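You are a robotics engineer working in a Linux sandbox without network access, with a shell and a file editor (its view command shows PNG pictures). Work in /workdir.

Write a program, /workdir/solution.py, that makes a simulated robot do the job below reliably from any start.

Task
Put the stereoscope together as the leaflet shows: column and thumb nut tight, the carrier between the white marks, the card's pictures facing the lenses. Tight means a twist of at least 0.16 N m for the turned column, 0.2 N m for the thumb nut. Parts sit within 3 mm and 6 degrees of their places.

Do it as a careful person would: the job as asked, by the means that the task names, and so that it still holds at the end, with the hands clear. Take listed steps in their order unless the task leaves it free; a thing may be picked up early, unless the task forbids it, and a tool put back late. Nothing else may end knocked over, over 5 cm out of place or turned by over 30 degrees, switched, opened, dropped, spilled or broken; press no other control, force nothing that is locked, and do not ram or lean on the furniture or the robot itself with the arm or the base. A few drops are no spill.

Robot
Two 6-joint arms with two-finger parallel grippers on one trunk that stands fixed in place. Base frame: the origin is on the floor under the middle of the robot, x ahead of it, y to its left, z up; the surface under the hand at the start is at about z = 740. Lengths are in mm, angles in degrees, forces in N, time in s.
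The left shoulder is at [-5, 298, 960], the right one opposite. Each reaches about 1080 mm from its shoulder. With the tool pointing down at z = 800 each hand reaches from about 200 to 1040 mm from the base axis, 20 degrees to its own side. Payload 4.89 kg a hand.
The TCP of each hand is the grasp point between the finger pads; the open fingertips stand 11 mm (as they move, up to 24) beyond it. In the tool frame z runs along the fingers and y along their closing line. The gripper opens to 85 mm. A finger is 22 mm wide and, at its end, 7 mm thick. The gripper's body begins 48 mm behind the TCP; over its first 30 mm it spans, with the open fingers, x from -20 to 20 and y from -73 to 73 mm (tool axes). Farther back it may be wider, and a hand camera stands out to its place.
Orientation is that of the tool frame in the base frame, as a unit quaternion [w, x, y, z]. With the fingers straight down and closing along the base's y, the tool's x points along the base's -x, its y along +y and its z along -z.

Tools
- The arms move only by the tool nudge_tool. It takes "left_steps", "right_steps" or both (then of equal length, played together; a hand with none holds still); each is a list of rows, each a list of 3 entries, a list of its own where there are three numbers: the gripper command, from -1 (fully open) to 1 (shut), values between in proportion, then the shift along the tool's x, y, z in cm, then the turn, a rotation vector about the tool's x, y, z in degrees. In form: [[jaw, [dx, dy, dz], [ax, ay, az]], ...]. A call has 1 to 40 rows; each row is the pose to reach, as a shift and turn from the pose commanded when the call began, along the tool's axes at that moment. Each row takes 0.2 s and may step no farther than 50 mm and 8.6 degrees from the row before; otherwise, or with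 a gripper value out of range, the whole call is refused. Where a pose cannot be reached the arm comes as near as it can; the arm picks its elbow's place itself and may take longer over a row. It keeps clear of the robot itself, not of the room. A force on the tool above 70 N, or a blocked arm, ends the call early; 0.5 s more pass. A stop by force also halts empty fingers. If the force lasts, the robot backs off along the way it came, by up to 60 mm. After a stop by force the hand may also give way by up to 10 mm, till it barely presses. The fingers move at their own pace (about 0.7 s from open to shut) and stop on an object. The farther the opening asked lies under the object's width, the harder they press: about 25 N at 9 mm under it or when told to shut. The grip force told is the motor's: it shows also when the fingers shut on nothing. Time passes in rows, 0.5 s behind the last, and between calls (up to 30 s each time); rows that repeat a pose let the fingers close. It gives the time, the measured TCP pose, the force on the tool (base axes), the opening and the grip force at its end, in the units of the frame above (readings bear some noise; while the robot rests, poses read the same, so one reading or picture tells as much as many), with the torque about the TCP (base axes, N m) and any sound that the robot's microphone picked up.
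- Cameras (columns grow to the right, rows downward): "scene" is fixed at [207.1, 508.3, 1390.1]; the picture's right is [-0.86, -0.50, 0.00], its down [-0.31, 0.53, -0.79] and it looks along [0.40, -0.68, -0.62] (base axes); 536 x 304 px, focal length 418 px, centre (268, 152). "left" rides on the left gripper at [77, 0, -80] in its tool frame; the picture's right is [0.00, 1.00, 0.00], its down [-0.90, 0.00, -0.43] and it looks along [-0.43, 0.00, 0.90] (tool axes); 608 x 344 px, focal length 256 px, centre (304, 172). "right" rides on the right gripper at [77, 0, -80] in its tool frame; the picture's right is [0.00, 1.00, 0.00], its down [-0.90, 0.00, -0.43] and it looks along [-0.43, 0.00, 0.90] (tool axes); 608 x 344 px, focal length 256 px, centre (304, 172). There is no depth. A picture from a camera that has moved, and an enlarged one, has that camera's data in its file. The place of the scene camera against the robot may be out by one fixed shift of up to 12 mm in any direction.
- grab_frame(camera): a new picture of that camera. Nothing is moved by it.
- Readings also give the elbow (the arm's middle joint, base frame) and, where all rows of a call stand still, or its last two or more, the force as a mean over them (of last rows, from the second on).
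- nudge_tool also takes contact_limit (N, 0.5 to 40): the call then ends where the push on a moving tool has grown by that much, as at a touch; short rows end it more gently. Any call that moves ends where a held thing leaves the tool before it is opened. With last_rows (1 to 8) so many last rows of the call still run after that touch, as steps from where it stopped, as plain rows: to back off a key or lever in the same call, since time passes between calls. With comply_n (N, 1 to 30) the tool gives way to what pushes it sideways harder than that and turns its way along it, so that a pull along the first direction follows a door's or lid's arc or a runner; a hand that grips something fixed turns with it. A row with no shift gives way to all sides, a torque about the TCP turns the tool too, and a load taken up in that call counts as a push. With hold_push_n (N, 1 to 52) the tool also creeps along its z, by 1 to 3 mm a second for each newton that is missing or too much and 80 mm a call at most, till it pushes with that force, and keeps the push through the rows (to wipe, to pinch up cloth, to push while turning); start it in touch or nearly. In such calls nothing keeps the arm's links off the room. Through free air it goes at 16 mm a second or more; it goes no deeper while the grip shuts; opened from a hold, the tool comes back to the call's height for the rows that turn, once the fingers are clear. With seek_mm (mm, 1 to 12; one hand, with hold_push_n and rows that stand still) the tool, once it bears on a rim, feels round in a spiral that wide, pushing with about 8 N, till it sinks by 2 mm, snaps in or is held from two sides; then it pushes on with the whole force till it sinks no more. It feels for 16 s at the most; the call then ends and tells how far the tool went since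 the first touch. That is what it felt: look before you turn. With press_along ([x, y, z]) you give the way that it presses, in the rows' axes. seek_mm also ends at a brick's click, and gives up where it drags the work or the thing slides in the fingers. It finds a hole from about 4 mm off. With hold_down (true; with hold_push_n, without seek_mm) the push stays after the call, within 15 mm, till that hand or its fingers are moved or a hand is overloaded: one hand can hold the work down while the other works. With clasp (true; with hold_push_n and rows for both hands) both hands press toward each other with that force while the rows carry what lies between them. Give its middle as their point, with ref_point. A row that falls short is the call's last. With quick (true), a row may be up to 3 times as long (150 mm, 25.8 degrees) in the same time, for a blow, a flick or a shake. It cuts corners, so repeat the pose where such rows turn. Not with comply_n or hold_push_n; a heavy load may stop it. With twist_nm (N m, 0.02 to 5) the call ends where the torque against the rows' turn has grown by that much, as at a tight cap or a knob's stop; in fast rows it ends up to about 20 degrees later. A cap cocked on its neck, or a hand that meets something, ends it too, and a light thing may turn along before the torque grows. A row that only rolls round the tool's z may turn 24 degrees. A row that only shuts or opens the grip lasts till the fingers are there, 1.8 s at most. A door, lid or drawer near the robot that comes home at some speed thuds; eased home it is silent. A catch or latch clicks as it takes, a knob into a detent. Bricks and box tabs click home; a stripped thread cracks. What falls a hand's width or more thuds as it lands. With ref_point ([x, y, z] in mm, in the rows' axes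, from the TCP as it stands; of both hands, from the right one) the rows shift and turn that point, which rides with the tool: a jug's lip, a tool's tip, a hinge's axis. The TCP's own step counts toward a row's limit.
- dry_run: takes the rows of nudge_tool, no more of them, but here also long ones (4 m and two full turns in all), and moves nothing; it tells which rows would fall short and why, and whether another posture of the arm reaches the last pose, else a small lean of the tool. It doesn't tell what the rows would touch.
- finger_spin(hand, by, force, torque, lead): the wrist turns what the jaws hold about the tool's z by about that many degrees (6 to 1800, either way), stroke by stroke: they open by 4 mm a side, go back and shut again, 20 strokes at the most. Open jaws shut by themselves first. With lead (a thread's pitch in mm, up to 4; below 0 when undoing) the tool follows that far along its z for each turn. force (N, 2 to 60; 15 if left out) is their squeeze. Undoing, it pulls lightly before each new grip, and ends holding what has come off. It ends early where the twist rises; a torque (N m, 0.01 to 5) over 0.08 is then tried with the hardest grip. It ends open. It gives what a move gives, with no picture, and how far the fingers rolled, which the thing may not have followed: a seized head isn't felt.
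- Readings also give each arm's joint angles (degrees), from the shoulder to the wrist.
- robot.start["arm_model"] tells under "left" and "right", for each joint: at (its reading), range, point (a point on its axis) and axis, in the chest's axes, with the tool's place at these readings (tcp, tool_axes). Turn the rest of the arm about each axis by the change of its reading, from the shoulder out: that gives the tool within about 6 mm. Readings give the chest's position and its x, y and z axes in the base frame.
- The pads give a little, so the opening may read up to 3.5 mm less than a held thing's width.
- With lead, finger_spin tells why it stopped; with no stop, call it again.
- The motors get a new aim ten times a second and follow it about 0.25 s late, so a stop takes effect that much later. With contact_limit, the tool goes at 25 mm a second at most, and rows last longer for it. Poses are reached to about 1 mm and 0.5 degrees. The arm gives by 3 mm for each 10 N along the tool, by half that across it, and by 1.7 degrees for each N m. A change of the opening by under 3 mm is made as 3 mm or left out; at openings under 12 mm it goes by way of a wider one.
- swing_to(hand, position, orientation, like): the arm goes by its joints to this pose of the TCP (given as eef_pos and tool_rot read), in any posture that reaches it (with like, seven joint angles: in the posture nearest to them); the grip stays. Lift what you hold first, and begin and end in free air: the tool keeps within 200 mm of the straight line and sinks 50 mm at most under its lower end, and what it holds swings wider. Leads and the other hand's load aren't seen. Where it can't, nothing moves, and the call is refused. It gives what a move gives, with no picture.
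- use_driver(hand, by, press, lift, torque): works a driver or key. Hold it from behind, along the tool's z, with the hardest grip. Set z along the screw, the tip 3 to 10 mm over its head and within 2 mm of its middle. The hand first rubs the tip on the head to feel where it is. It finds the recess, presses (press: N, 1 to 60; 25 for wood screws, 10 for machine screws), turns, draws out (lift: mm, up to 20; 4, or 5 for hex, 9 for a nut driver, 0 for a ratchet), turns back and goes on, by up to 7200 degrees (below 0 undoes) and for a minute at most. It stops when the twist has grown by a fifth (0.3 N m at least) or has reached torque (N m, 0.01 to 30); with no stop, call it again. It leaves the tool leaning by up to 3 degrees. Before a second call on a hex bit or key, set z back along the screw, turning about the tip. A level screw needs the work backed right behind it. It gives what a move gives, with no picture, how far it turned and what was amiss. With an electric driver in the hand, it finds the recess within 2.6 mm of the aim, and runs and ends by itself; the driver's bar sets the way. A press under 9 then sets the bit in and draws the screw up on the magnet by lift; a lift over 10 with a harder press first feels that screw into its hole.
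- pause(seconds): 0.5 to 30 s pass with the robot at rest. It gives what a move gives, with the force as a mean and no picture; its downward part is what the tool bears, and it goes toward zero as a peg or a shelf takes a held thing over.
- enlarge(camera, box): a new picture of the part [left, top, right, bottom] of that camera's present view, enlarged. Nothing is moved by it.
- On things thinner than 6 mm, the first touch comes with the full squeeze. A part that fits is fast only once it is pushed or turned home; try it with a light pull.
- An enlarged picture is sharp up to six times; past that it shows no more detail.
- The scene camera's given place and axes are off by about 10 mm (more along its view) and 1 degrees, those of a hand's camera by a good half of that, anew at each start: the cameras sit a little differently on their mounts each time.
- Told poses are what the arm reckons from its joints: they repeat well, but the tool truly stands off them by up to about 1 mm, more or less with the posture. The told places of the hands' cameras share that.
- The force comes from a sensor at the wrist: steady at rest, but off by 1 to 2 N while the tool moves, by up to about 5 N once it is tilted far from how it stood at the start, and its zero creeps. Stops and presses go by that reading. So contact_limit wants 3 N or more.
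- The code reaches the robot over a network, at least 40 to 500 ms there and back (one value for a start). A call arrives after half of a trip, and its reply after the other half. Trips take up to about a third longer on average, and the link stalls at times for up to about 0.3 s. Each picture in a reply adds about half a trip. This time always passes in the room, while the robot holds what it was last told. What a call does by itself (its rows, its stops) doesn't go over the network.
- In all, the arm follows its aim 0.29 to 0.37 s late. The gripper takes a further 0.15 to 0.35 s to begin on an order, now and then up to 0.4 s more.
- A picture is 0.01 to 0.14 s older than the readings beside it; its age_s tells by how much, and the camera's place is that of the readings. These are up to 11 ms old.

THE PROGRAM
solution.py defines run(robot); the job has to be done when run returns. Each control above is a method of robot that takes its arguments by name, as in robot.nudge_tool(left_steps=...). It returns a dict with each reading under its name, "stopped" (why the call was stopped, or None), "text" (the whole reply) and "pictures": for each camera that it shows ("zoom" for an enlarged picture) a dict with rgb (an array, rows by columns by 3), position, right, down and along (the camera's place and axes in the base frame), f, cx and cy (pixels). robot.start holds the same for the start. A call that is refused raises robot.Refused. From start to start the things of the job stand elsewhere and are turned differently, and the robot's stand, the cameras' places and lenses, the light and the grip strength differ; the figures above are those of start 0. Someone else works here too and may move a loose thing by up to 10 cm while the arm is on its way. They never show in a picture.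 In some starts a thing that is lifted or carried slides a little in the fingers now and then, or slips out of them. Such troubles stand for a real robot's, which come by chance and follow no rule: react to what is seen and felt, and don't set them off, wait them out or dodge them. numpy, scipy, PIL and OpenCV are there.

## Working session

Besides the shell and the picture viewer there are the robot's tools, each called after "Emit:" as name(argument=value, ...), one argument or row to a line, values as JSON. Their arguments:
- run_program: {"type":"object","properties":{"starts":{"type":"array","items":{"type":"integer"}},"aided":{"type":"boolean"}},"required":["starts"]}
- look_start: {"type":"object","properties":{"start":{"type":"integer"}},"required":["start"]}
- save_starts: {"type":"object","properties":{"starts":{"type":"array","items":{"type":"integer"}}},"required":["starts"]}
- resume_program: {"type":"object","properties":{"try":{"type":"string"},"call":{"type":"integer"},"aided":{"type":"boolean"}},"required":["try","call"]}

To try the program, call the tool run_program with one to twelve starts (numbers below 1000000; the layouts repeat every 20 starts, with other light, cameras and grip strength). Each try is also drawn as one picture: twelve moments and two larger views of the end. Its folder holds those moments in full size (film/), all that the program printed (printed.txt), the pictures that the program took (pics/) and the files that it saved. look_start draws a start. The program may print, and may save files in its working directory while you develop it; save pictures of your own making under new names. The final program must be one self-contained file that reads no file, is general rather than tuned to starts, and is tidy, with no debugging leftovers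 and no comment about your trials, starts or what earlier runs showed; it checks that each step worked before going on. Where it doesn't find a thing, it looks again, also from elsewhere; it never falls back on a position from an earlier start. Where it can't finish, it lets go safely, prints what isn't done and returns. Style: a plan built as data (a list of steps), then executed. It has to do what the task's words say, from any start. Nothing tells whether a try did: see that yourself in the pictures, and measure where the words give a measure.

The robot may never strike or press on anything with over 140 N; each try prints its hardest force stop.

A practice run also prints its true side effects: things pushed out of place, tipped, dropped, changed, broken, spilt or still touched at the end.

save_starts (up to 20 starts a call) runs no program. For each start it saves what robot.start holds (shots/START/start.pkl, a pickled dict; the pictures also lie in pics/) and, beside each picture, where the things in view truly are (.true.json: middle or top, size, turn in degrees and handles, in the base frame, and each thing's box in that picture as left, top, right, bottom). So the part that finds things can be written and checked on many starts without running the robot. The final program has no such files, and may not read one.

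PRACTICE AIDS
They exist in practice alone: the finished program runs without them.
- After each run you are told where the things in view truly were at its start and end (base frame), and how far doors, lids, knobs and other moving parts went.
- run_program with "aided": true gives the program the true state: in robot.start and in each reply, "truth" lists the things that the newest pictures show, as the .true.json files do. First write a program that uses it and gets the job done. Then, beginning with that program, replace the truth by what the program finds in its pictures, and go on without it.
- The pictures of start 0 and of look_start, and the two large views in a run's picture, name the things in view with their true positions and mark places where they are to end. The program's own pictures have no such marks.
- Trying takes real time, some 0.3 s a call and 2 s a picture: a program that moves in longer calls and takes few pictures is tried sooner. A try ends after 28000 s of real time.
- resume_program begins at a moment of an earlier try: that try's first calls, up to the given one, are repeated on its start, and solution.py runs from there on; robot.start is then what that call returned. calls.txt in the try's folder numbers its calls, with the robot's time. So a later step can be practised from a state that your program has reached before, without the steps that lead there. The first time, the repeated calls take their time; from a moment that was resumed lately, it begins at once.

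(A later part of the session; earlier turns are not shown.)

```bash
cd /workdir; cat dev/src/30_search.py dev/src/40_room.py
```

```text
# ----------------------------------------------------------------------------------------------------------------
# Searching the table for a shape
# ----------------------------------------------------------------------------------------------------------------

STANDING = (5, 5, 0.6, 0.15, 0.15, 5)
LEANING = (5, 5, 0.8, 2, 2, 5)
MOUNTED = (5, 5, 1.0, 0.5, 0.5, 5)
FREE = (5, 5, 5, 4, 4, 5)


def standing(body):
    """How far the pose of a loose thing may differ from the expected one."""
    return LEANING if body.kind in SLOTS or body.pose[2, 2] < 0.99 else STANDING


@functools.cache
def rests(kind):
    """The poses in which a part can rest on the floor of its frame, over the origin; the upright one is first."""
    shape = SHAPES[kind]
    planes, poses = ConvexHull(shape.corners).equations, []
    for down in [-UP] + [np.array(way, float) for way in FALLS.get(kind, ())]:
        heights = -(planes[:, :3] @ shape.middle + planes[:, 3])
        normal = planes[np.argmax(planes[:, :3] @ down / heights), :3] if down[2] >= 0 else down
        pose = frame(axes=Rotation.align_vectors([-UP], [normal])[0].as_matrix())
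        poses.append(shift(*-apply(pose, shape.middle)[:2], -apply(pose, shape.corners)[:, 2].min()) @ pose)
    return poses


@functools.cache
def stencil(kind, rest):
    """Points on the level edges that a resting part shows from above, and the headings of the edges there."""
    pose, rows = rests(kind)[rest], []
    for eye in circle(190, 400, sides=8):
        at, along, _, contour = SHAPES[kind].outline(apply(inv(pose), eye))
        at, along = apply(pose, at), along @ pose[:3, :3].T
        weight = np.where(contour, 1, 0.3) * (1 - along[:, 2] ** 2) ** 2 * (at[:, 2] < Scan.LAYER * (Scan.LAYERS - 1))
        rows.append(np.c_[at, np.arctan2(along[:, 1], along[:, 0]) / DEGREE, weight])
    rows = np.vstack(rows)
    rows = rows[np.lexsort((rows[:, 1], rows[:, 0], rows[:, 2].round()))]
    shares = np.cumsum(rows[:, 4]) / rows[:, 4].sum()
    return rows[np.searchsorted(shares, (np.arange(130) + 0.5) / 130), :4]


class Scan:
    """The level edges in the space over a stretch of the table, gathered from several views."""
    CELL, LAYER, LAYERS, HEADINGS, RIM = 3.0, 4.0, 31, 8, 80

    def __init__(self, views, low=(270, -740), high=(1130, 330), floor=TABLE):
        self.low, self.floor = np.array(low, float), floor
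        self.size = tuple(np.ceil((high - self.low) / self.CELL).astype(int).tolist())
        self.edges = np.zeros((self.LAYERS, self.size[1], self.size[0]), np.complex64)
        seen, self.maps = np.full(self.edges.shape, 0.15, np.float32), {}
        for view in views:
            image = np.dstack([cv2.GaussianBlur(view.tones, (0, 0), 0.9), view.worth()])
            lens = np.array([[view.f, 0, view.centre[0]], [0, view.f, view.centre[1]], [0, 0, 1]])
            for layer in range(self.LAYERS):
                plane = inv(view.pose) @ shift(*self.low, floor + layer * self.LAYER)
                warp = lens @ (plane[:3, [0, 1, 3]] * (self.CELL, self.CELL, 1))
                flat = cv2.warpPerspective(image, warp, self.size, flags=cv2.INTER_LINEAR | cv2.WARP_INVERSE_MAP)
                dx, dy = (cv2.Sobel(flat, -1, *way, scale=0.25) for way in ((1, 0), (0, 1)))
                xx, yy, xy = (cv2.transform(a * b, np.float32([[1, 2, 2, 0]])) for a, b in ((dx, dx), (dy, dy), (dx, dy)))
                worth = cv2.erode(flat[..., 3].copy(), None)
                gain = worth / (xx + yy + (0.12 * (flat[..., 0] + 25)) ** 2)
                self.edges[layer].real += (yy - xx) * gain
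                self.edges[layer].imag -= 2 * xy * gain
                seen[layer] += worth
        self.edges /= seen

    def along(self, layer, way):
        """How clearly an edge runs along one of the headings in each cell of a layer, with a rim of empty cells."""
        if (layer, way) not in self.maps:
            response = (self.edges[layer] * np.exp(-2j * np.pi * way / self.HEADINGS)).real
            self.maps[layer, way] = np.pad(np.rint(100 * response).astype(np.int8), self.RIM)
        return self.maps[layer, way]

    def wall(self):
        """The y of the wall on the right, from the long edge at its foot; None if there is no such edge."""
        xs, ys = (self.low[i] + self.CELL * np.arange(self.size[i]) for i in (0, 1))
        clearness = self.edges[0].real[:, (xs > 380) & (xs < 900)].mean(1) * (ys < -480)
        return ys[clearness.argmax()] if clearness.max() > 0.2 else None

    def places(self, kind, rest=0):
        """A resting part where it matches the edges, as (score, body), the best first."""
        points = stencil(kind, rest)
        span = 60 if kind == 'leaflet' else 360 / (TURNS.get(kind, 1) if abs(rests(kind)[rest][2, 2]) > 0.9 else 1)
        count = 1 if span < 45 else int(np.ceil(span * DEGREE * min(140, SHAPES[kind].radius) / 5))
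        best, yaws = np.full(self.size[::-1], -1, np.int16), np.zeros(self.size[::-1])
        for yaw in (np.arange(count) / count - 0.5) * span:
            cells = np.rint(apply(turn(z=yaw), points[:, :3]) / (self.CELL, self.CELL, self.LAYER)).astype(int)
            ways = np.rint((points[:, 3] + yaw) * self.HEADINGS / 180).astype(int) % self.HEADINGS
            score = np.zeros_like(best)
            for (x, y, layer), way in zip((cells + (self.RIM, self.RIM, 0)).tolist(), ways.tolist()):
                score += self.along(layer, way)[y:y + self.size[1], x:x + self.size[0]]
            yaws[score > best] = yaw
            np.maximum(best, score, out=best)
        rows, columns = np.nonzero((best == ndimage.maximum_filter(best, 9)) & (best > 0))
        for i in np.argsort(-best[rows, columns])[:300]:
            cell = rows[i], columns[i]
            place = shift(*(self.low + self.CELL * np.array(cell[::-1])), self.floor) @ turn(z=yaws[cell])
            yield best[cell] / (100 * len(points)), Body(SHAPES[kind], place @ rests(kind)[rest], kind)


def reversed_pose(body):
    """The body's pose if it stood the other way round in the same place."""
    return body.pose @ shift(*body.shape.middle) @ turn(z=180) @ shift(*-body.shape.middle)


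def overlap(a, b):
    return norm(a.middle - b.middle) < a.shape.radius + b.shape.radius and any(
        x.shape.distance(apply(inv(x.pose) @ y.pose, y.shape.sparse)).min() < -2 for x, y in ((a, b), (b, a)))


@dataclass
class Find:
    """A body as fitted to views, and how well its edges and its colours agree with them."""
    body: Body
    edges: float = 0.0
    colours: float = 0.0

    @property
    def rating(self):
        return self.edges + self.colours

    @property
    def likely(self):
        return self.edges > 0.42 and self.colours > 0.3

    @property
    def sure(self):
        return self.edges > 0.54 and self.colours > 0.42


def examine(body, views, spread, reach=5.0):
    """Fits a copy of the body to the views; one that differs at its two ends is tried both ways round."""
    views, finds = [view.without(body) for view in views], []
    for pose in [body.pose] + ([reversed_pose(body)] if body.kind in ('rail', 'hood', 'card') else []):
        trial = replace(body, pose=pose)
        finds.append(Find(trial, locate(trial, views, spread, reach), colour_share(trial, views)))
    return max(finds, key=lambda find: find.rating)


def search(kind, views, scan, allowed, expected=()):
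    """Looks for a thing at the expected poses, then all over the scan in each way that it can rest; None if in vain."""

    def scanned(rest):
        places = list(itertools.islice((place for place in scan.places(kind, rest) if allowed(place[1])), 20))
        places = [place for place in places if place[0] > places[0][0] - 0.15]
        return [body for _, body in sorted(places, key=lambda p: -p[0] - 0.4 * colour_share(p[1], views))[:3]]

    best, first = Find(None), [Body(SHAPES[kind], pose, kind) for pose in expected]
    for bodies in itertools.chain([first], map(scanned, range(kind in SLOTS, len(rests(kind))))):
        for body in bodies:
            find = examine(body, views, standing(body), 15 if kind == 'leaflet' else 5)
            best = max(best, find, key=lambda f: (f.sure, f.likely, f.rating))
            if best.sure:
                return best.body
    return best.body if best.likely else None


# ----------------------------------------------------------------------------------------------------------------
# Planning: free ways, grips and viewpoints
# ----------------------------------------------------------------------------------------------------------------

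NEIGHBOURS = Shape([box((-700, 300), (30, 700), (0, 40), 'air'), box((-700, 300), (160, 700), (0, 130), 'air'),
                    box((0, 300), (100, 700), (0, 270), 'air')], spacing=200)


@dataclass
class Grasp:
    """How an arm takes a part (the part then lying at start), and the pose in which it is to leave it."""
    arm: Arm
    hold: Hold
    tool: np.ndarray
    start: np.ndarray
    end: np.ndarray
    cost: float


class Room:
    """What stands on the table, and where the arms may go."""
    HOVER, TRANSIT, SNUG = 70.0, 105.0, 1.4

    def __init__(self, arms):
        self.arms, self.bodies, self.fences = arms, {}, []
        self.wall, self.back = -1000.0, 1200.0

    def fence_in(self):
        """Keeps the arms out of the place to the left of the parts, and from behind the leaflet."""
        leaflet = self.bodies['leaflet'].balls()
        left = max(body.balls()[:, 1].max() for body in self.bodies.values())
        self.fences = [Body(NEIGHBOURS, shift(leaflet[:, 0].min(), left, TABLE))]
        self.back = leaflet[:, 0].max() + 10

    def others(self, *left_out):
        busy = list(left_out) + [arm.load.body for arm in self.arms if arm.load]
        return [body for body in self.bodies.values() if body not in busy] + self.fences

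    def clearance(self, balls, bodies):
        low, high = (balls[:, :3] - balls[:, 3:]).min(0), (balls[:, :3] + balls[:, 3:]).max(0)
        near = [b for b in bodies if norm(np.clip(b.middle, low, high) - b.middle) < b.shape.radius + 40]
        return min([low[2] - TABLE, low[1] - self.wall - 10, self.back - high[0]] + [b.clearance(balls) for b in near])

    def room_at(self, arm, pose, opening, bodies, cargo=()):
        """How much room there is round an arm, its hand and its cargo (balls in the tool frame) at a pose."""
        links = arm.links(pose)
        if links is None:
            return -100.0
        hand = placed(pose, np.vstack([hand_balls(round(opening)), *cargo]))
        return min(self.clearance(links, bodies) - 3, self.clearance(hand, bodies))

    def route(self, arm, goal):
        """Poses that lead the arm and what it holds to the goal, or None."""
        start, bodies, cargo = arm.pose, self.others(), arm.cargo
        other = self.arms[1 - self.arms.index(arm)]
        still = placed(other.pose, hand_balls(85)[hand_balls(85)[:, 3] > 6])
        still = still if other.links(other.pose) is None else np.vstack([still, other.links(other.pose)])

        def room(pose):
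            least = self.room_at(arm, pose, arm.opening, bodies, [cargo])
            if least > -100:
                moving = np.vstack([arm.links(pose), placed(pose, np.array([(0, 0, -30, 80), (60, 0, -90, 60)]))])
                least = min(least, (cdist(moving[:, :3], still[:, :3]) - moving[:, 3:] - still[:, 3]).min() - 10)
            return least

        def above(pose, height):
            pose = raised(pose, max(0.0, height - pose[2, 3]))
            inward = unit((arm.base - pose[:3, 3]) * (1, 1, 0))
            return next((p for p in (shift(*inward * d) @ pose for d in range(0, 200, 20)) if arm.links(p) is not None),
                        pose)

        def wanted(pose):
            return min([13.5] + [least for at, least in ends if apart(at, pose) < 80])

        ends = [(pose, max(room(pose), -20) - 1.5) for pose in (start, goal)]
        hanging = np.vstack([hand_balls(round(arm.opening)), cargo])
        low = max(TABLE + self.TRANSIT + pose[2, 3] - placed(pose, hanging)[:, 2].min() for pose in (start, goal))
        low = low if apart(start, goal) > 120 else 0.0
        top = max(start[2, 3], goal[2, 3], low)
        centre = arm.rolled(np.array([560, arm.base[1] * 0.45, 1120]), -UP, (arm.roll(start) + arm.roll(goal)) / 2)
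        detours = [[above(start, h), above(goal, h)] for h in (low, top, top + 40, top + 90, top + 150, top + 220)]
        detours += [[above(start, h), centre, above(goal, h)] for h in (top + 40, 1060, 1130)]
        for detour in detours:
            corners = [start] + detour + [goal]
            legs = [(a, b) for a, b in zip(corners, corners[1:]) if max(gap(a, b)) > 0.5] or [(start, goal)]
            if all(room(pose) >= wanted(pose) for a, b in legs for pose in arm.swing(a, b, 16, 6)):
                return [pose for a, b in legs for pose in arm.swing(a, b, *((36, 7) if arm.load else (44, 14))) + [b]]
        return None

    def handling_cost(self, arm, hold, tool, part, pose, rise, bodies):
        """The cost of gripping or releasing a part at a pose and moving it up from there, or None if that won't go."""
        at = pose @ tool
        lean, slant, least = angle(at[:3, 2], -UP), abs(at[2, 1]), 40.0
        if lean > 62 or slant > 0.35 or any(arm.links(raised(at, h)) is None for h in (0, rise)):
            return None
        for there, opening, near in ((at, hold.approach, bodies + [replace(part, pose=pose)]), (at, hold.width, bodies),
                                     (at @ shift(z=-self.HOVER), hold.approach, bodies),
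                                     (at @ shift(z=-self.HOVER / 2), hold.approach, bodies),
                                     (raised(at, rise), hold.width, bodies)):
            least = min(least, self.room_at(arm, there, opening, near))
            if least < self.SNUG:
                return None
        return lean / 60 + 3 * slant + (abs(arm.roll(at)) / 200) ** 2 + max(0.0, 5 - least) / 20

    def grasp(self, part, ends, rise, bodies, fitting=True, start=None):
        """The best way to bring a part from where it lies to one of the poses in ends, or None.

        Fitting is left to the right arm, and to the holds that are made for it.
        """
        start, turns, best = part.pose if start is None else start, likenesses(part.kind), None
        options = [(hold.cost + abs(lean) / 60 + (arm.side == 'left'), arm, hold, lean, flip)
                   for arm in self.arms[:1 if fitting else 2] for hold in HOLDS[part.kind] if hold.fitting or not fitting
                   for lean in hold.leans for flip in (SIDES if len(turns) == 1 else [1])]
        for cost, arm, hold, lean, flip in sorted(options, key=lambda option: option[0]):
            if best and cost > best.cost - 0.3:
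                break
            tool, chosen = hold.tool(lean, flip), []
            for poses in ([start], ends):
                rated = [(self.handling_cost(arm, hold, tool, part, p @ t, rise, bodies), p @ t)
                         for p in poses for t in turns]
                rated = [r for r in rated if r[0] is not None]
                if not rated:
                    break
                chosen.append(min(rated, key=lambda r: r[0]))
            else:
                total = cost + chosen[0][0] + chosen[1][0]
                if not best or total < best.cost:
                    best = Grasp(arm, hold, tool, chosen[0][1], chosen[1][1], total)
        return best

    def rolls(self, arm, position, opening, bodies):
        """The widest range over which the last joint can turn a hand that points down there."""
        free = [(self.room_at(arm, arm.rolled(position, -UP, roll), opening, bodies) > self.SNUG, roll)
                for roll in range(-160, 161, 10)]
        runs = [[roll for _, roll in run] for is_free, run in itertools.groupby(free, lambda f: f[0]) if is_free]
        widest = max(runs, key=len, default=[])
        if len(widest) < 8:
            raise Trouble('there is no room to turn the hand')
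        return widest[0], widest[-1]

    def open_ground(self, part):
        """A place on the table for the part, with much room round it."""
        taken = np.vstack([body.balls() for body in self.others(part)])[:, :2]
        grid = np.array(list(itertools.product(range(440, 741, 20), np.arange(self.wall + 240, 60, 20))))
        room = cdist(grid, taken).min(1) - part.shape.radius
        return shift(*grid[np.argmax(np.minimum(room, 70) - 0.05 * norm(grid - part.middle[:2], axis=1))], TABLE)

    def viewpoints(self, arm, points, earlier=()):
        """Tool poses from which the arm's camera sees the points well and from a new side, the best first."""
        middle = (points.min(0) + points.max(0)) / 2
        distance = max(210.0, 1.5 * norm(points - middle, axis=1).max())
        bodies, rated = self.others(), []
        for bearing, lean, extra in itertools.product(range(0, 360, 30), (0, -20, 16), (0, 80)):
            axes = turn(z=bearing) @ DOWN @ turn(y=lean)
            along = (axes @ CAMERA)[:3, 2]
            eye = middle - along * (distance + extra)
            pose = shift(*(eye - (axes @ CAMERA)[:3, 3])) @ axes
            if arm.links(pose) is not None:
                novelty = min([min(angle(along, middle - (tool @ CAMERA)[:3, 3]), 45) / 75
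                               + min(gap(tool, pose)[1], 120) / 200 for tool in earlier] + [1.2])
                effort = abs(arm.roll(pose) - arm.roll(arm.pose)) / 400 + abs(lean) / 100 + extra / 200
                rated.append((effort - novelty + 2 * hidden(points, eye, self.bodies.values()).mean(), pose))
        for _, pose in sorted(rated, key=lambda r: r[0]):
            if self.room_at(arm, pose, arm.opening, bodies, [arm.cargo]) > 15:
                yield pose
```

```bash
cd /workdir; cat dev/src/50_bench.py
```

```text
# ----------------------------------------------------------------------------------------------------------------
# Looking, moving, taking and setting down
# ----------------------------------------------------------------------------------------------------------------

IN_HAND = (3, 0.4, 3, 0.8, 4, 0.8)
PARKED = dict(left=shift(380, 380, 1130) @ DOWN, right=shift(420, -300, 1130) @ DOWN)


def sights(body, near=None, radius=45.0):
    """Points just off a body's upper skin: all over it, or round a place."""
    shape = body.shape
    points, normals = apply(body.pose, shape.skin + shape.skin_normals), shape.skin_normals @ body.pose[2, :3]
    keep = (normals > -0.5) & (near is None or norm(points[:, :2] - near[:2], axis=1) < radius)
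    return points[keep][::1 + keep.sum() // 120]


def confirm(body, views, spread, reach=6.0):
    """Fits a body to close views, of which the newest must show it too; it is an error if it is not there."""
    before = body.pose
    if locate(body, views, spread, reach) < 0.4 or edge_share(body, views[-1:]) < 0.27:
        body.pose = before
        raise Trouble(f'the {body.kind} is not where it was')


class Bench:
    """The two arms at the table."""

    def __init__(self, robot):
        self.link = Link(robot)
        self.right, self.left = Arm(self.link, 'right'), Arm(self.link, 'left')
        self.room = Room([self.right, self.left])
        self.bodies = self.room.bodies

    def follow(self, arm, route):
        if route is None:
            raise Trouble(f'there is no free way for the {arm.side} arm')
        arm.move(route + route[-1:], quick=arm.load is None)
        if gap(arm.pose, route[-1])[0] > 6:
            raise Trouble(f'the {arm.side} arm fell short')

    def park(self, arm):
        if gap(arm.pose, PARKED[arm.side])[0] > 20:
            self.follow(arm, self.room.route(arm, PARKED[arm.side]))

    def travel(self, arm, goals):
        """Takes the tool to the first of the goals to which there is a free way, with the other arm parked."""
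        self.park(self.left if arm is self.right else self.right)
        self.follow(arm, next(filter(None, (self.room.route(arm, goal) for goal in goals)), None))

    def picture(self, arm, points=None, margin=8.0):
        """A view of the points, or a whole one, from where the hand is."""
        if points is not None:
            points = np.vstack([points + (a * margin, b * margin, 0) for a in SIDES for b in SIDES])
        if arm.load:
            arm.load.body.pose = arm.pose @ arm.load.grip
        return arm.picture([replace(b) if arm.load and b is arm.load.body else b for b in self.bodies.values()], points)

    def look_round(self, arm, points, count, earlier=(), margin=12.0):
        """Views of the points from that many sides, other than those of the earlier tool poses."""
        views = []
        for _ in range(count):
            poses = self.room.viewpoints(arm, points, list(earlier) + [view.tool for view in views])
            self.travel(arm, itertools.islice(poses, 8))
            views.append(self.picture(arm, points, margin))
        return views

    def calibrate(self, arm):
        """Finds how a camera sits, from the finger pads at two openings, before another background if need be."""
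        for bearing in (0, 40, -40):
            self.travel(arm, [shift(450, PARKED[arm.side][1, 3] / 2, 1100) @ turn(z=bearing) @ DOWN])
            pads, fits = [], []
            for opening in (70, 30):
                arm.set_fingers(opening)
                body = Body(pad_shape(arm.opening), np.eye(4))
                view = arm.picture([], apply(arm.pose, [c + (0, s * 12, s * 8) for c in body.shape.corners for s in SIDES]))
                pads.append(Guess(body, [view.without(view.screens[-1]).from_tool()], (0.02, 0.05, 0.05, 0.02, 0.02, 0.02)))
            for start in itertools.product((0, -6, 6, -12, 12), (0, -6, 6), (0, -11, 11)):
                arm.mount.pose = shift(*start)
                fits.append((min(fit(pads, (7, 4, 2.5, 1.5, 0.8), arm.mount)), arm.mount.pose))
            arm.mount.pose = max(fits, key=lambda f: f[0])[1]
            if min(fit(pads, (3, 2, 1, 0.7), arm.mount)) > 0.55:
                arm.pads = pads
                return
        raise Trouble(f'the {arm.side} camera does not show the finger pads clearly')

    @staticmethod
    def fit_in_hand(arm, view, start, reach=2.0):
        """The share of the held part's outline that a view shows near a pose in the hand, and the pose it has there."""
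        part, view = replace(arm.load.body, pose=start), view.from_tool()
        view.screens = view.screens[-1:]
        guess = Guess(part, [view], IN_HAND, shift(z=fingertip(arm.opening) - 6))
        if reach > 3:
            guess = replace(guess, spread=np.multiply(IN_HAND, (3, 1, 3, 1, 3, 1)))
            guess.search(reach, 5, (0, 2, 4))
        return fit([guess], (2.0, 1.2, 0.8))[0], part.pose

    def check_grip(self, arm, view):
        """Compares the held part with how it last looked, and follows it if it has slid; tells whether it has."""
        load, pads = arm.load, shift(z=fingertip(arm.opening) - 6)
        if not arm.holds():
            raise Trouble(f'the {load.body.kind} has slipped out of the fingers')
        share, seen = self.fit_in_hand(arm, view, load.seen)
        for swing in (0, 8, -8, 16, -16, 24, -24):
            other = self.fit_in_hand(arm, view, pads @ turn(y=swing) @ inv(pads) @ load.seen, 12)
            share, seen = other if other[0] > share + 0.04 else (share, seen)
            if share > 0.9 * load.share:
                break
        if share < 0.55 * load.share:
            raise Trouble(f'the {load.body.kind} does not show in the fingers as it should')
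        distance, twist = gap(seen, load.seen)
        if distance < 1.0 and twist < 1.0:
            return False
        load.grip, load.seen = seen @ inv(load.seen) @ load.grip, seen
        return True

    def take(self, part, grasp, views, spread):
        """Closes the fingers on a part; it is looked at again over it and when the fingers stand round it."""
        arm, hold, part.pose = grasp.arm, grasp.hold, grasp.start
        self.travel(arm, [part.pose @ grasp.tool @ shift(z=-Room.HOVER)])
        arm.set_fingers(hold.approach)
        views = views + [self.picture(arm, sights(part))]
        confirm(part, views, spread, 4)
        goal = part.pose @ grasp.tool
        near = goal @ shift(z=-hold.reach - 10)
        arm.move(between(arm.pose, near, 8) + between(near, goal, 2.5) + [goal], contact_limit=5)
        arm.settle(goal)
        views.append(self.picture(arm, sights(part)))
        confirm(part, views, spread, 2)
        arm.set_fingers(0)
        if not max(0.9, hold.width - 5) < arm.opening < hold.width + 4:
            raise Trouble(f'the fingers did not close on the {part.kind}')
        view = self.picture(arm, sights(part))
        miss = to_vector(inv(part.pose @ grasp.tool) @ view.tool) * (1, 0, 1, 0, 1, 0)
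        arm.load = Load(part, hold, part.pose, inv(grasp.tool @ from_vector(miss)))
        arm.load.share, arm.load.seen = self.fit_in_hand(arm, view, arm.load.grip)

    @staticmethod
    def lift(arm, height):
        arm.move(between(arm.pose, raised(arm.pose, height), 8) + [raised(arm.pose, height)])

    @staticmethod
    def lower(arm, seat, depth):
        """Lowers the held part by depth onto its seat, until it touches; returns how far above the seat it is."""
        start = raised(seat, depth + 2.5) @ inv(arm.load.grip)
        arm.move(between(arm.pose, start, 4, 2) + [start], contact_limit=8)
        arm.settle(start, arm.load.grip)
        middle = np.linspace(depth - 5, 3, int(max(0, np.ceil((depth - 8) / 2.2))))
        heights = np.minimum.accumulate(np.r_[np.arange(depth + 1.5, depth - 4.5, -1), middle, np.arange(2, -5, -1)])
        arm.play([raised(start, h - depth - 2.5) for h in heights], contact_limit=3.5)
        return arm.height_over(seat)

    @staticmethod
    def feel(arm, seat):
        """Feels round for the way in; returns how far above the seat the held part is then."""
        arm.play([arm.pose] * 2, hold_push_n=6, seek_mm=3, press_along=(-UP @ arm.pose[:3, :3]).tolist())
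        return arm.height_over(seat)

    @staticmethod
    def release(arm, opening):
        """Opens the fingers and draws them back."""
        if arm.load:
            arm.load.body.pose, arm.load = arm.pose @ arm.load.grip, None
        arm.set_fingers(opening)
        away = arm.pose @ shift(z=-Room.HOVER)
        arm.move(between(arm.pose, away, 15) + [away])

    def set_down(self, arm, pose):
        """Stands the held part at a pose on the table or in a slot of the holder."""
        part = arm.load.body
        self.travel(arm, [raised(pose, 30) @ inv(arm.load.grip)])
        part.pose = arm.pose @ arm.load.grip
        self.check_grip(arm, self.picture(arm, sights(part)))
        in_slot = pose[2, 3] > TABLE + 3 and pose[2, 2] > 0.9
        if self.lower(arm, pose, 10 if in_slot else 5) > 4 and in_slot:
            self.feel(arm, pose)
        self.release(arm, arm.load.hold.approach)

    def let_go(self, arm):
        """Frees a hand after a mishap: what it still holds goes back to where it was, or down where the hand is."""
        try:
            if arm.load and arm.holds():
                self.lift(arm, max(5.0, min(70.0, TABLE + 230 - (arm.pose @ arm.load.grip)[2, 3])))
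                self.set_down(arm, arm.load.origin)
                return
        except Trouble:
            if arm.load and arm.holds():
                floor = raised(arm.pose, TABLE - 3 - placed(arm.pose, arm.cargo)[:, 2].min())
                arm.play(between(arm.pose, floor, 4), contact_limit=4)
        arm.load = None
        if arm.pose[2, 3] < 1050:
            self.release(arm, min(WIDEST, max(arm.aim, arm.opening + 12) if arm.aim < 1 else arm.aim))

    def screw(self, arm, seat, twist, rolls):
        """Turns the held part clockwise, stroke by stroke, until it takes the twist."""
        part, hold, height = arm.load.body, arm.load.hold, arm.height_over(seat)
        part.pose, arm.load = levelled(arm.pose @ arm.load.grip, seat[2, 3]), None
        low = (part.pose @ hold.tool(0, 1))[:3, 3]
        centre, zero = apply(inv(arm.pose), np.r_[low[:2], arm.pose[2, 3]]), arm.twist

        def stroke(by, pace, **options):
            count = int(np.ceil(by / pace))
            rows = [(0, 0, 0, 0, 0, by * i / count) for i in range(1, count + 1)]
            return arm.send(rows, ref_point=centre.tolist(), **options)['stopped']

        for _ in range(3 + int((max(height, 0) + 3) / PITCH * 360 / (rolls[1] - rolls[0] - 25))):
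            start, twists = arm.roll(arm.pose), [0.0]
            stopped = stroke(max(5.0, rolls[1] - 25 - start), 23.5 if height > 2.2 else 12, hold_push_n=6, twist_nm=0.14)
            if stopped or arm.twist - zero > 0.1:
                while len(twists) < 6 and twists[-1] < twist + 0.11 and arm.roll(arm.pose) < rolls[1]:
                    stroke(5, 2.5, hold_push_n=5)
                    twists.append(arm.twist - zero if arm.pose[2, 3] > low[2] - 2.8 else 0.0)
                if max(twists) >= twist + 0.07:
                    return
            height = max(0.0, height - (arm.roll(arm.pose) - start) / 360 * PITCH)
            arm.aim, by = hold.width + 9, rolls[0] - arm.roll(arm.pose)
            count, rise = int(np.ceil(abs(by) / 23.5)), (inv(arm.commanded) @ arm.pose)[2, 3]
            arm.send([np.zeros(6)] + [(0, 0, rise, 0, 0, by * i / count) for i in range(count + 1)])
            zero, centre = arm.twist, np.zeros(3)
            arm.move([arm.rolled(low + UP * height, -UP, arm.roll(arm.pose))] * 2, opening=0)
            if arm.opening < hold.width - 5:
                raise Trouble(f'the {part.kind} has come off its thread')
            if len(twists) > 4 and max(twists) > 0.1:
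                reply = self.link.call('finger_spin', hand=arm.side, by=60, force=60, torque=twist + 0.1, lead=PITCH)
                arm.commanded = arm.pose
                if 'torque asked' in (reply['stopped'] or ''):
                    return
                arm.move([arm.rolled(low, -UP, arm.roll(arm.pose))] * 2, opening=0)
        raise Trouble(f'the {part.kind} does not get tight')
```

```bash
cd /workdir; cat dev/src/60_job.py
```

```text
# ----------------------------------------------------------------------------------------------------------------
# The job
# ----------------------------------------------------------------------------------------------------------------

# Rounds of places (x, y, bearing) from which the table is looked over; the later ones are for what is still missing.
LOOKOUTS = [[(450, -150, 0), (450, -350, 0), (700, -320, 0), (790, -280, -20), (720, -250, -90), (720, -20, 60),
             (620, 150, -80), (450, 60, 0)],
            [(420, -60, -100), (400, -280, 100), (560, -380, -50), (600, -200, 120), (800, -120, 0), (700, 100, 20)]]
LARGEST_FIRST = ['foot', 'holder', 'leaflet', 'rail', 'hood', 'nut', 'column', 'carrier', 'board', 'fin', 'card',
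                 'lens 1', 'lens 2']
ATTEMPTS = 5


class Job(Bench):
    """Carries out the plan, and keeps track of the steps that are done."""

    def __init__(self, robot):
        super().__init__(robot)
        self.done, self.bearing = [], None

    def seat(self, step):
        return seat_of(step, self.bodies, self.bearing)

    def survey(self):
        """Finds everything that is not yet fitted, and the foot with what is."""
        if not self.right.pads:
            wall = Scan([self.right.first_view]).wall()
            self.room.wall = wall + 10 if wall else min(-500.0, self.right.pose[1, 3] - 90)
            self.calibrate(self.right)
        fitted = [name for name in STEPS if STEPS[name] in self.done or self.is_up(STEPS[name])]
        missing, views = [name for name in LARGEST_FIRST if name not in fitted], []
        for lookouts in LOOKOUTS:
            self.right.set_fingers(0)
            for x, y, bearing in lookouts:
                self.travel(self.right, [shift(x - back, y + back, 1100) @ turn(z=bearing) @ DOWN for back in (0, 60, 120)])
                views.append(self.picture(self.right))
            scan = Scan(views)
            self.room.wall = scan.wall() or self.room.wall
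            for name in list(missing):
                if self.find(name, views, scan, fitted, missing):
                    missing.remove(name)
            if not self.room.fences:
                guesses = [Guess(body, views, standing(body)) for body in self.bodies.values() if body.kind != 'leaflet']
                fit(self.right.pads + guesses, (3, 2, 1.2), self.right.mount)
            if not missing:
                break
        if 'leaflet' in self.bodies and not self.room.fences:
            self.room.fence_in()
        pending = next((step for step in PLAN if step not in self.done), None)
        if pending and missing == [pending.part] and pending.part in self.bodies:
            self.bodies[pending.part].pose = self.seat(pending)
        elif missing:
            raise Trouble('not found: ' + ', '.join(missing))

    def find(self, name, views, scan, fitted, missing):
        """Searches the views for one thing, and notes where it is; tells whether it was found."""
        kind, earlier = name.split()[0], self.bodies.get(name)
        known = [body for other, body in self.bodies.items() if other not in missing]
        solid = [body for body in known if not (kind == 'foot' or (kind in SLOTS and body.kind == 'holder'))]

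        def allowed(body):
            points = body.balls()
            return (points[:, 1].min() > self.room.wall - 10 and points[:, 0].max() < 1200
                    and (kind != 'leaflet' or points[:, 0].min() > 700) and not any(overlap(body, b) for b in solid))

        for view in views:
            view.screens[:-1] = known
        expected = ([earlier.pose] if earlier else []) + self.slots(kind, known)
        body = search(kind, views, scan, allowed, [p for p in expected if allowed(Body(SHAPES[kind], p))])
        if body is None:
            return False
        self.bodies[name] = body
        if name == 'foot' and earlier and apart(body.pose, earlier.pose) > 3:
            self.move_along(fitted, shift(*(body.pose - earlier.pose)[:2, 3]))
        if name == 'foot' and 'rail' in fitted:
            self.follow_rail(views)
        return True

    def slots(self, kind, others):
        """The poses in the holder that are meant for such a part and are free."""
        if kind not in SLOTS or 'holder' not in self.bodies:
            return []
        poses = [self.bodies['holder'].pose @ t @ shift(*slot) for t in likenesses('holder') for slot in SLOTS[kind]]
        return [pose for pose in poses if all(apart(pose, body.pose) > 60 for body in others if body.kind in SLOTS)]

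    def move_along(self, names, change):
        for name in names:
            self.bodies[name].pose = change @ self.bodies[name].pose

    def follow_rail(self, views):
        """Finds which way the rail points on the column, and turns what stands on it along."""
        rail, axis = self.bodies['rail'], self.bodies['column'].pose
        scan = Scan(views, axis[:2, 3] - 200, axis[:2, 3] + 200, seat_height('rail'))
        near = itertools.islice((body for _, body in scan.places('rail') if apart(body.pose, axis) < 35), 3)
        bearings = [heading(body.pose[:3, 0]) + side for body in near for side in (0, 180)] + [heading(rail.pose[:3, 0])]
        trials = [replace(rail, pose=seat_of(STEPS['rail'], self.bodies, bearing)) for bearing in bearings]
        views = [view.without(rail) for view in views]
        share, best = max(((locate(trial, views, MOUNTED, 5), trial) for trial in trials), key=lambda r: r[0])
        if share < 0.4:
            raise Trouble('the rail does not show on the column')
        self.move_along([step.part for step in PLAN[1:] if step in self.done and step.part != 'rail'],
                        best.pose @ inv(rail.pose))
        rail.pose, self.bearing = best.pose, heading(best.pose[:3, 0])

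    def choose_bearing(self):
        """The way the rail is to point so that every part can be put on with the least trouble."""

        def cost(bearing):
            bodies, total = {name: replace(body) for name, body in self.bodies.items()}, 0.0
            for step in PLAN[1:]:
                part, seat = bodies[step.part], seat_of(step, bodies, bearing)
                others = [body for body in bodies.values() if body is not part] + self.room.fences
                fixed = [bodies[name] for name in ('leaflet', 'holder', 'card') if bodies[name] is not part]
                grasp = self.room.grasp(part, [seat], step.rise, others)
                detour = grasp or self.room.grasp(part, [seat], step.rise, others, start=seat)
                total += grasp.cost if grasp else detour.cost + 4 if detour else 50
                total += max(0.0, 38 - self.room.clearance(part.balls(seat), fixed)) / 4
                if step.part == 'nut':
                    bodies['rail'].pose = bodies['rail'].pose @ turn(z=-8)
                part.pose = seat
            return total

        costs = np.array([cost(bearing) for bearing in range(0, 360, 20)])
        return 20.0 * np.argmin(costs + 0.3 * np.minimum(np.roll(costs, 1) + np.roll(costs, -1), 60))

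    def is_up(self, step):
        """Whether the step's part was last seen at its place, well seated or not."""
        if not {step.part, step.base} <= self.bodies.keys() or (step.base in STEPS and STEPS[step.base] not in self.done):
            return False
        pose = self.bodies[step.part].pose
        return apart(pose, self.bodies[step.base].pose @ shift(*step.seat)) < 25 and pose[2, 3] > seat_height(step.part) - 8

    def misfit(self, step):
        """The distance and the angle by which a part is off its seat, leaving aside turns that make no difference."""
        part = self.bodies[step.part]
        seat = seat_of(step, self.bodies, heading(part.pose[:3, 0]))
        part.pose = min((part.pose @ t for t in likenesses(part.kind)), key=lambda pose: gap(pose, seat)[1])
        distance, twist = gap(seat, part.pose)
        return distance, angle(part.pose[:3, 2], UP) if step.twist else twist

    def look_at_base(self, step):
        """Measures the part on which the step's part is to sit; returns the views."""
        base, spot = self.bodies[step.base], self.seat(step)[:3, 3]
        base.pose = levelled(base.pose, seat_height(step.base))
        first = step.base == 'foot'
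        views = self.look_round(self.right, sights(base, spot, 50 if step.base == 'rail' else 110), 3 if first else 2)
        confirm(base, views, STANDING if first else MOUNTED)
        if first:
            fit(self.right.pads + [Guess(base, views, STANDING)], (1.5, 1, 0.7), self.right.mount)
        return views

    def look_at_part(self, part, grasp, spread):
        """Measures a part before it is taken, from another side than the hand will come; returns the views."""
        if not grasp.arm.pads:
            self.calibrate(grasp.arm)
        views = self.look_round(grasp.arm, sights(part), 1, [grasp.start @ grasp.tool])
        find = examine(part, views, spread, 8)
        if not find.likely:
            views += self.look_round(grasp.arm, sights(part), 1, [views[0].tool], margin=25)
            find = examine(part, views, spread, 16)
        if not find.likely:
            raise Trouble(f'the {part.kind} is not where it was')
        part.pose = find.body.pose
        return views

    def fetch(self, step, plan, spread):
        """Takes the step's part in the way that plan() gives; returns that grasp."""
        part, grasp = self.bodies[step.part], plan()
        views = self.look_at_part(part, grasp, spread)
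        arm, grasp = grasp.arm, plan()
        if grasp is None or grasp.arm is not arm:
            raise Trouble(f'the {part.kind} cannot be taken as it lies')
        self.take(part, grasp, views, spread)
        return grasp

    def restage(self, step):
        """Stands a part that lies badly, or out of the right arm's reach, where it can be taken for fitting."""
        part, others = self.bodies[step.part], self.room.others(self.bodies[step.part])
        ground = self.room.open_ground(part)
        places = self.slots(part.kind, others) or [ground @ turn(z=yaw) @ rests(part.kind)[0] for yaw in range(0, 360, 30)]
        places = places[:1 if TURNS.get(part.kind, 1) > 2 else None]
        places = [p for p in places if self.room.grasp(part, [self.seat(step)], step.rise, others, start=p)]
        if self.room.grasp(part, places, 30, others, fitting=False) is None:
            raise Trouble(f'there is no way to take the {part.kind}')
        grasp = self.fetch(step, lambda: self.room.grasp(part, places, 30, others, fitting=False), standing(part))
        self.lift(grasp.arm, 30)
        self.set_down(grasp.arm, grasp.end)
        part.pose = grasp.end

    def put_in(self, step, end, views):
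        """Carries the held part over its seat, looks at both, and lowers it until it is in."""
        arm, part, base = self.right, self.right.load.body, self.bodies[step.base]
        relative, allowed = inv(base.pose) @ end, step.depth - 2.5 if step.twist else 3.0
        spread = STANDING if step.base == 'foot' else MOUNTED

        def look():
            part.pose, spot = arm.pose @ arm.load.grip, end[:3, 3]
            view = self.picture(arm, np.vstack([sights(part, spot, 110), sights(base, spot, 30)]))
            slid = self.check_grip(arm, view)
            if step.twist and angle(arm.load.grip[:3, 2], -UP) > 2.5:
                raise Trouble(f'the {part.kind} has tilted in the fingers')
            return view, slid

        for _ in range(3):
            self.travel(arm, [raised(base.pose @ relative, step.rise) @ inv(arm.load.grip)])
            views = views + [look()[0]]
            confirm(base, views, spread, 2)
            seat = levelled(base.pose @ relative, end[2, 3])
            if self.room.room_at(arm, seat @ inv(arm.load.grip), arm.opening, self.room.others()) < 0:
                raise Trouble(f'the {part.kind} has slid too far in the fingers')
            if self.lower(arm, seat, step.depth) < allowed:
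                return
            slid = look()[1]
            if arm.height_over(seat) < allowed or (not slid and self.feel(arm, seat) < allowed):
                return
            self.lift(arm, step.rise - arm.height_over(seat))
        raise Trouble(f'the {part.kind} does not go in')

    def perform(self, step):
        """One step of the plan, from wherever its part is."""
        arm, part, views = self.right, self.bodies[step.part], self.look_at_base(step)
        up, seated = self.is_up(step), False
        if up:
            find = examine(part, views, FREE, 8)
            if not find.likely:
                del self.bodies[step.part]
                raise Trouble(f'the {part.kind} is not on the {step.base}')
            part.pose = find.body.pose
            distance, twist = self.misfit(step)
            seated = distance < (step.depth - 2.5 if step.twist else 2.0) and twist < 4
        if seated and not step.twist:
            return

        def plan():
            return self.room.grasp(part, [self.seat(step)], step.rise, self.room.others(part))

        if plan() is None:
            self.restage(step)
        grasp = self.fetch(step, plan, FREE if up else standing(part))
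        end, rolls = grasp.end, None
        if step.twist:
            position = (end @ grasp.tool)[:3, 3]
            rolls = self.room.rolls(arm, position, grasp.hold.width + 9, self.room.others())
            end = arm.rolled(position, -UP, rolls[0]) @ inv(grasp.tool)
        if not seated:
            self.lift(arm, step.rise)
            self.put_in(step, end, views)
        if step.twist:
            self.screw(arm, end, step.twist, rolls)
        self.release(arm, grasp.hold.approach)
        self.check(step)

    def check(self, step):
        """Looks whether the part that was just let go sits as it should."""
        part = self.bodies[step.part]
        part.pose = levelled(part.pose, seat_height(step.part))
        confirm(part, [self.picture(self.right, sights(part))], MOUNTED, 4)
        distance, twist = self.misfit(step)
        if distance > 2.3 or twist > 4.5:
            raise Trouble(f'the {part.kind} sits {distance:.1f} mm and {twist:.1f} degrees off')
        if step.part == 'nut':
            self.follow_rail(self.look_round(self.right, sights(self.bodies['rail']), 2, margin=50))

    def inspect(self):
        """Looks the whole stereoscope over, and takes back the steps whose parts do not sit as they should."""
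        views = []
        for names in (('hood', 'board', 'fin', 'nut'), ('carrier', 'card')):
            views += self.look_round(self.right, np.vstack([sights(self.bodies[name]) for name in names]), 2)
        for step in PLAN:
            part = self.bodies[step.part]
            find = examine(part, views, MOUNTED if step.twist or step.part == 'rail' else FREE, 4)
            part.pose = find.body.pose if find.likely else part.pose
            distance, twist = self.misfit(step)
            if step.part != 'column' and (not find.likely or distance > 2.7 or twist > 5):
                self.done.remove(step)

    def work(self):
        """Goes through the plan; after a mishap it frees the hands, finds everything anew and goes on."""
        mishaps, surveyed, inspections = collections.Counter(), False, 0
        while True:
            step = next((step for step in PLAN if step not in self.done), None)
            try:
                if not surveyed:
                    for arm in self.room.arms if mishaps else ():
                        self.let_go(arm)
                    self.survey()
                    surveyed = True
                if step:
                    if step.part == 'rail' and not self.is_up(step):
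                        self.bearing = self.choose_bearing()
                    self.perform(step)
                    self.done.append(step)
                elif inspections < 2:
                    self.inspect()
                    inspections += 2 if len(self.done) == len(PLAN) else 1
                else:
                    return
            except Trouble as trouble:
                print(f'{step.part if step else "inspection"}: {trouble}')
                mishaps[step], surveyed = mishaps[step] + 1, False
                if mishaps[step] >= ATTEMPTS:
                    return

    def finish(self):
        """Clears the hands away and tells how far the job got."""
        for arm in self.room.arms:
            with contextlib.suppress(Trouble):
                self.let_go(arm)
            with contextlib.suppress(Trouble):
                self.park(arm)
        left = [step.part for step in PLAN if step not in self.done]
        print('Not done: ' + ', '.join(left) if left else 'The stereoscope is put together.')


def run(robot):
    job = Job(robot)
    try:
        job.work()
    finally:
        job.finish()
```

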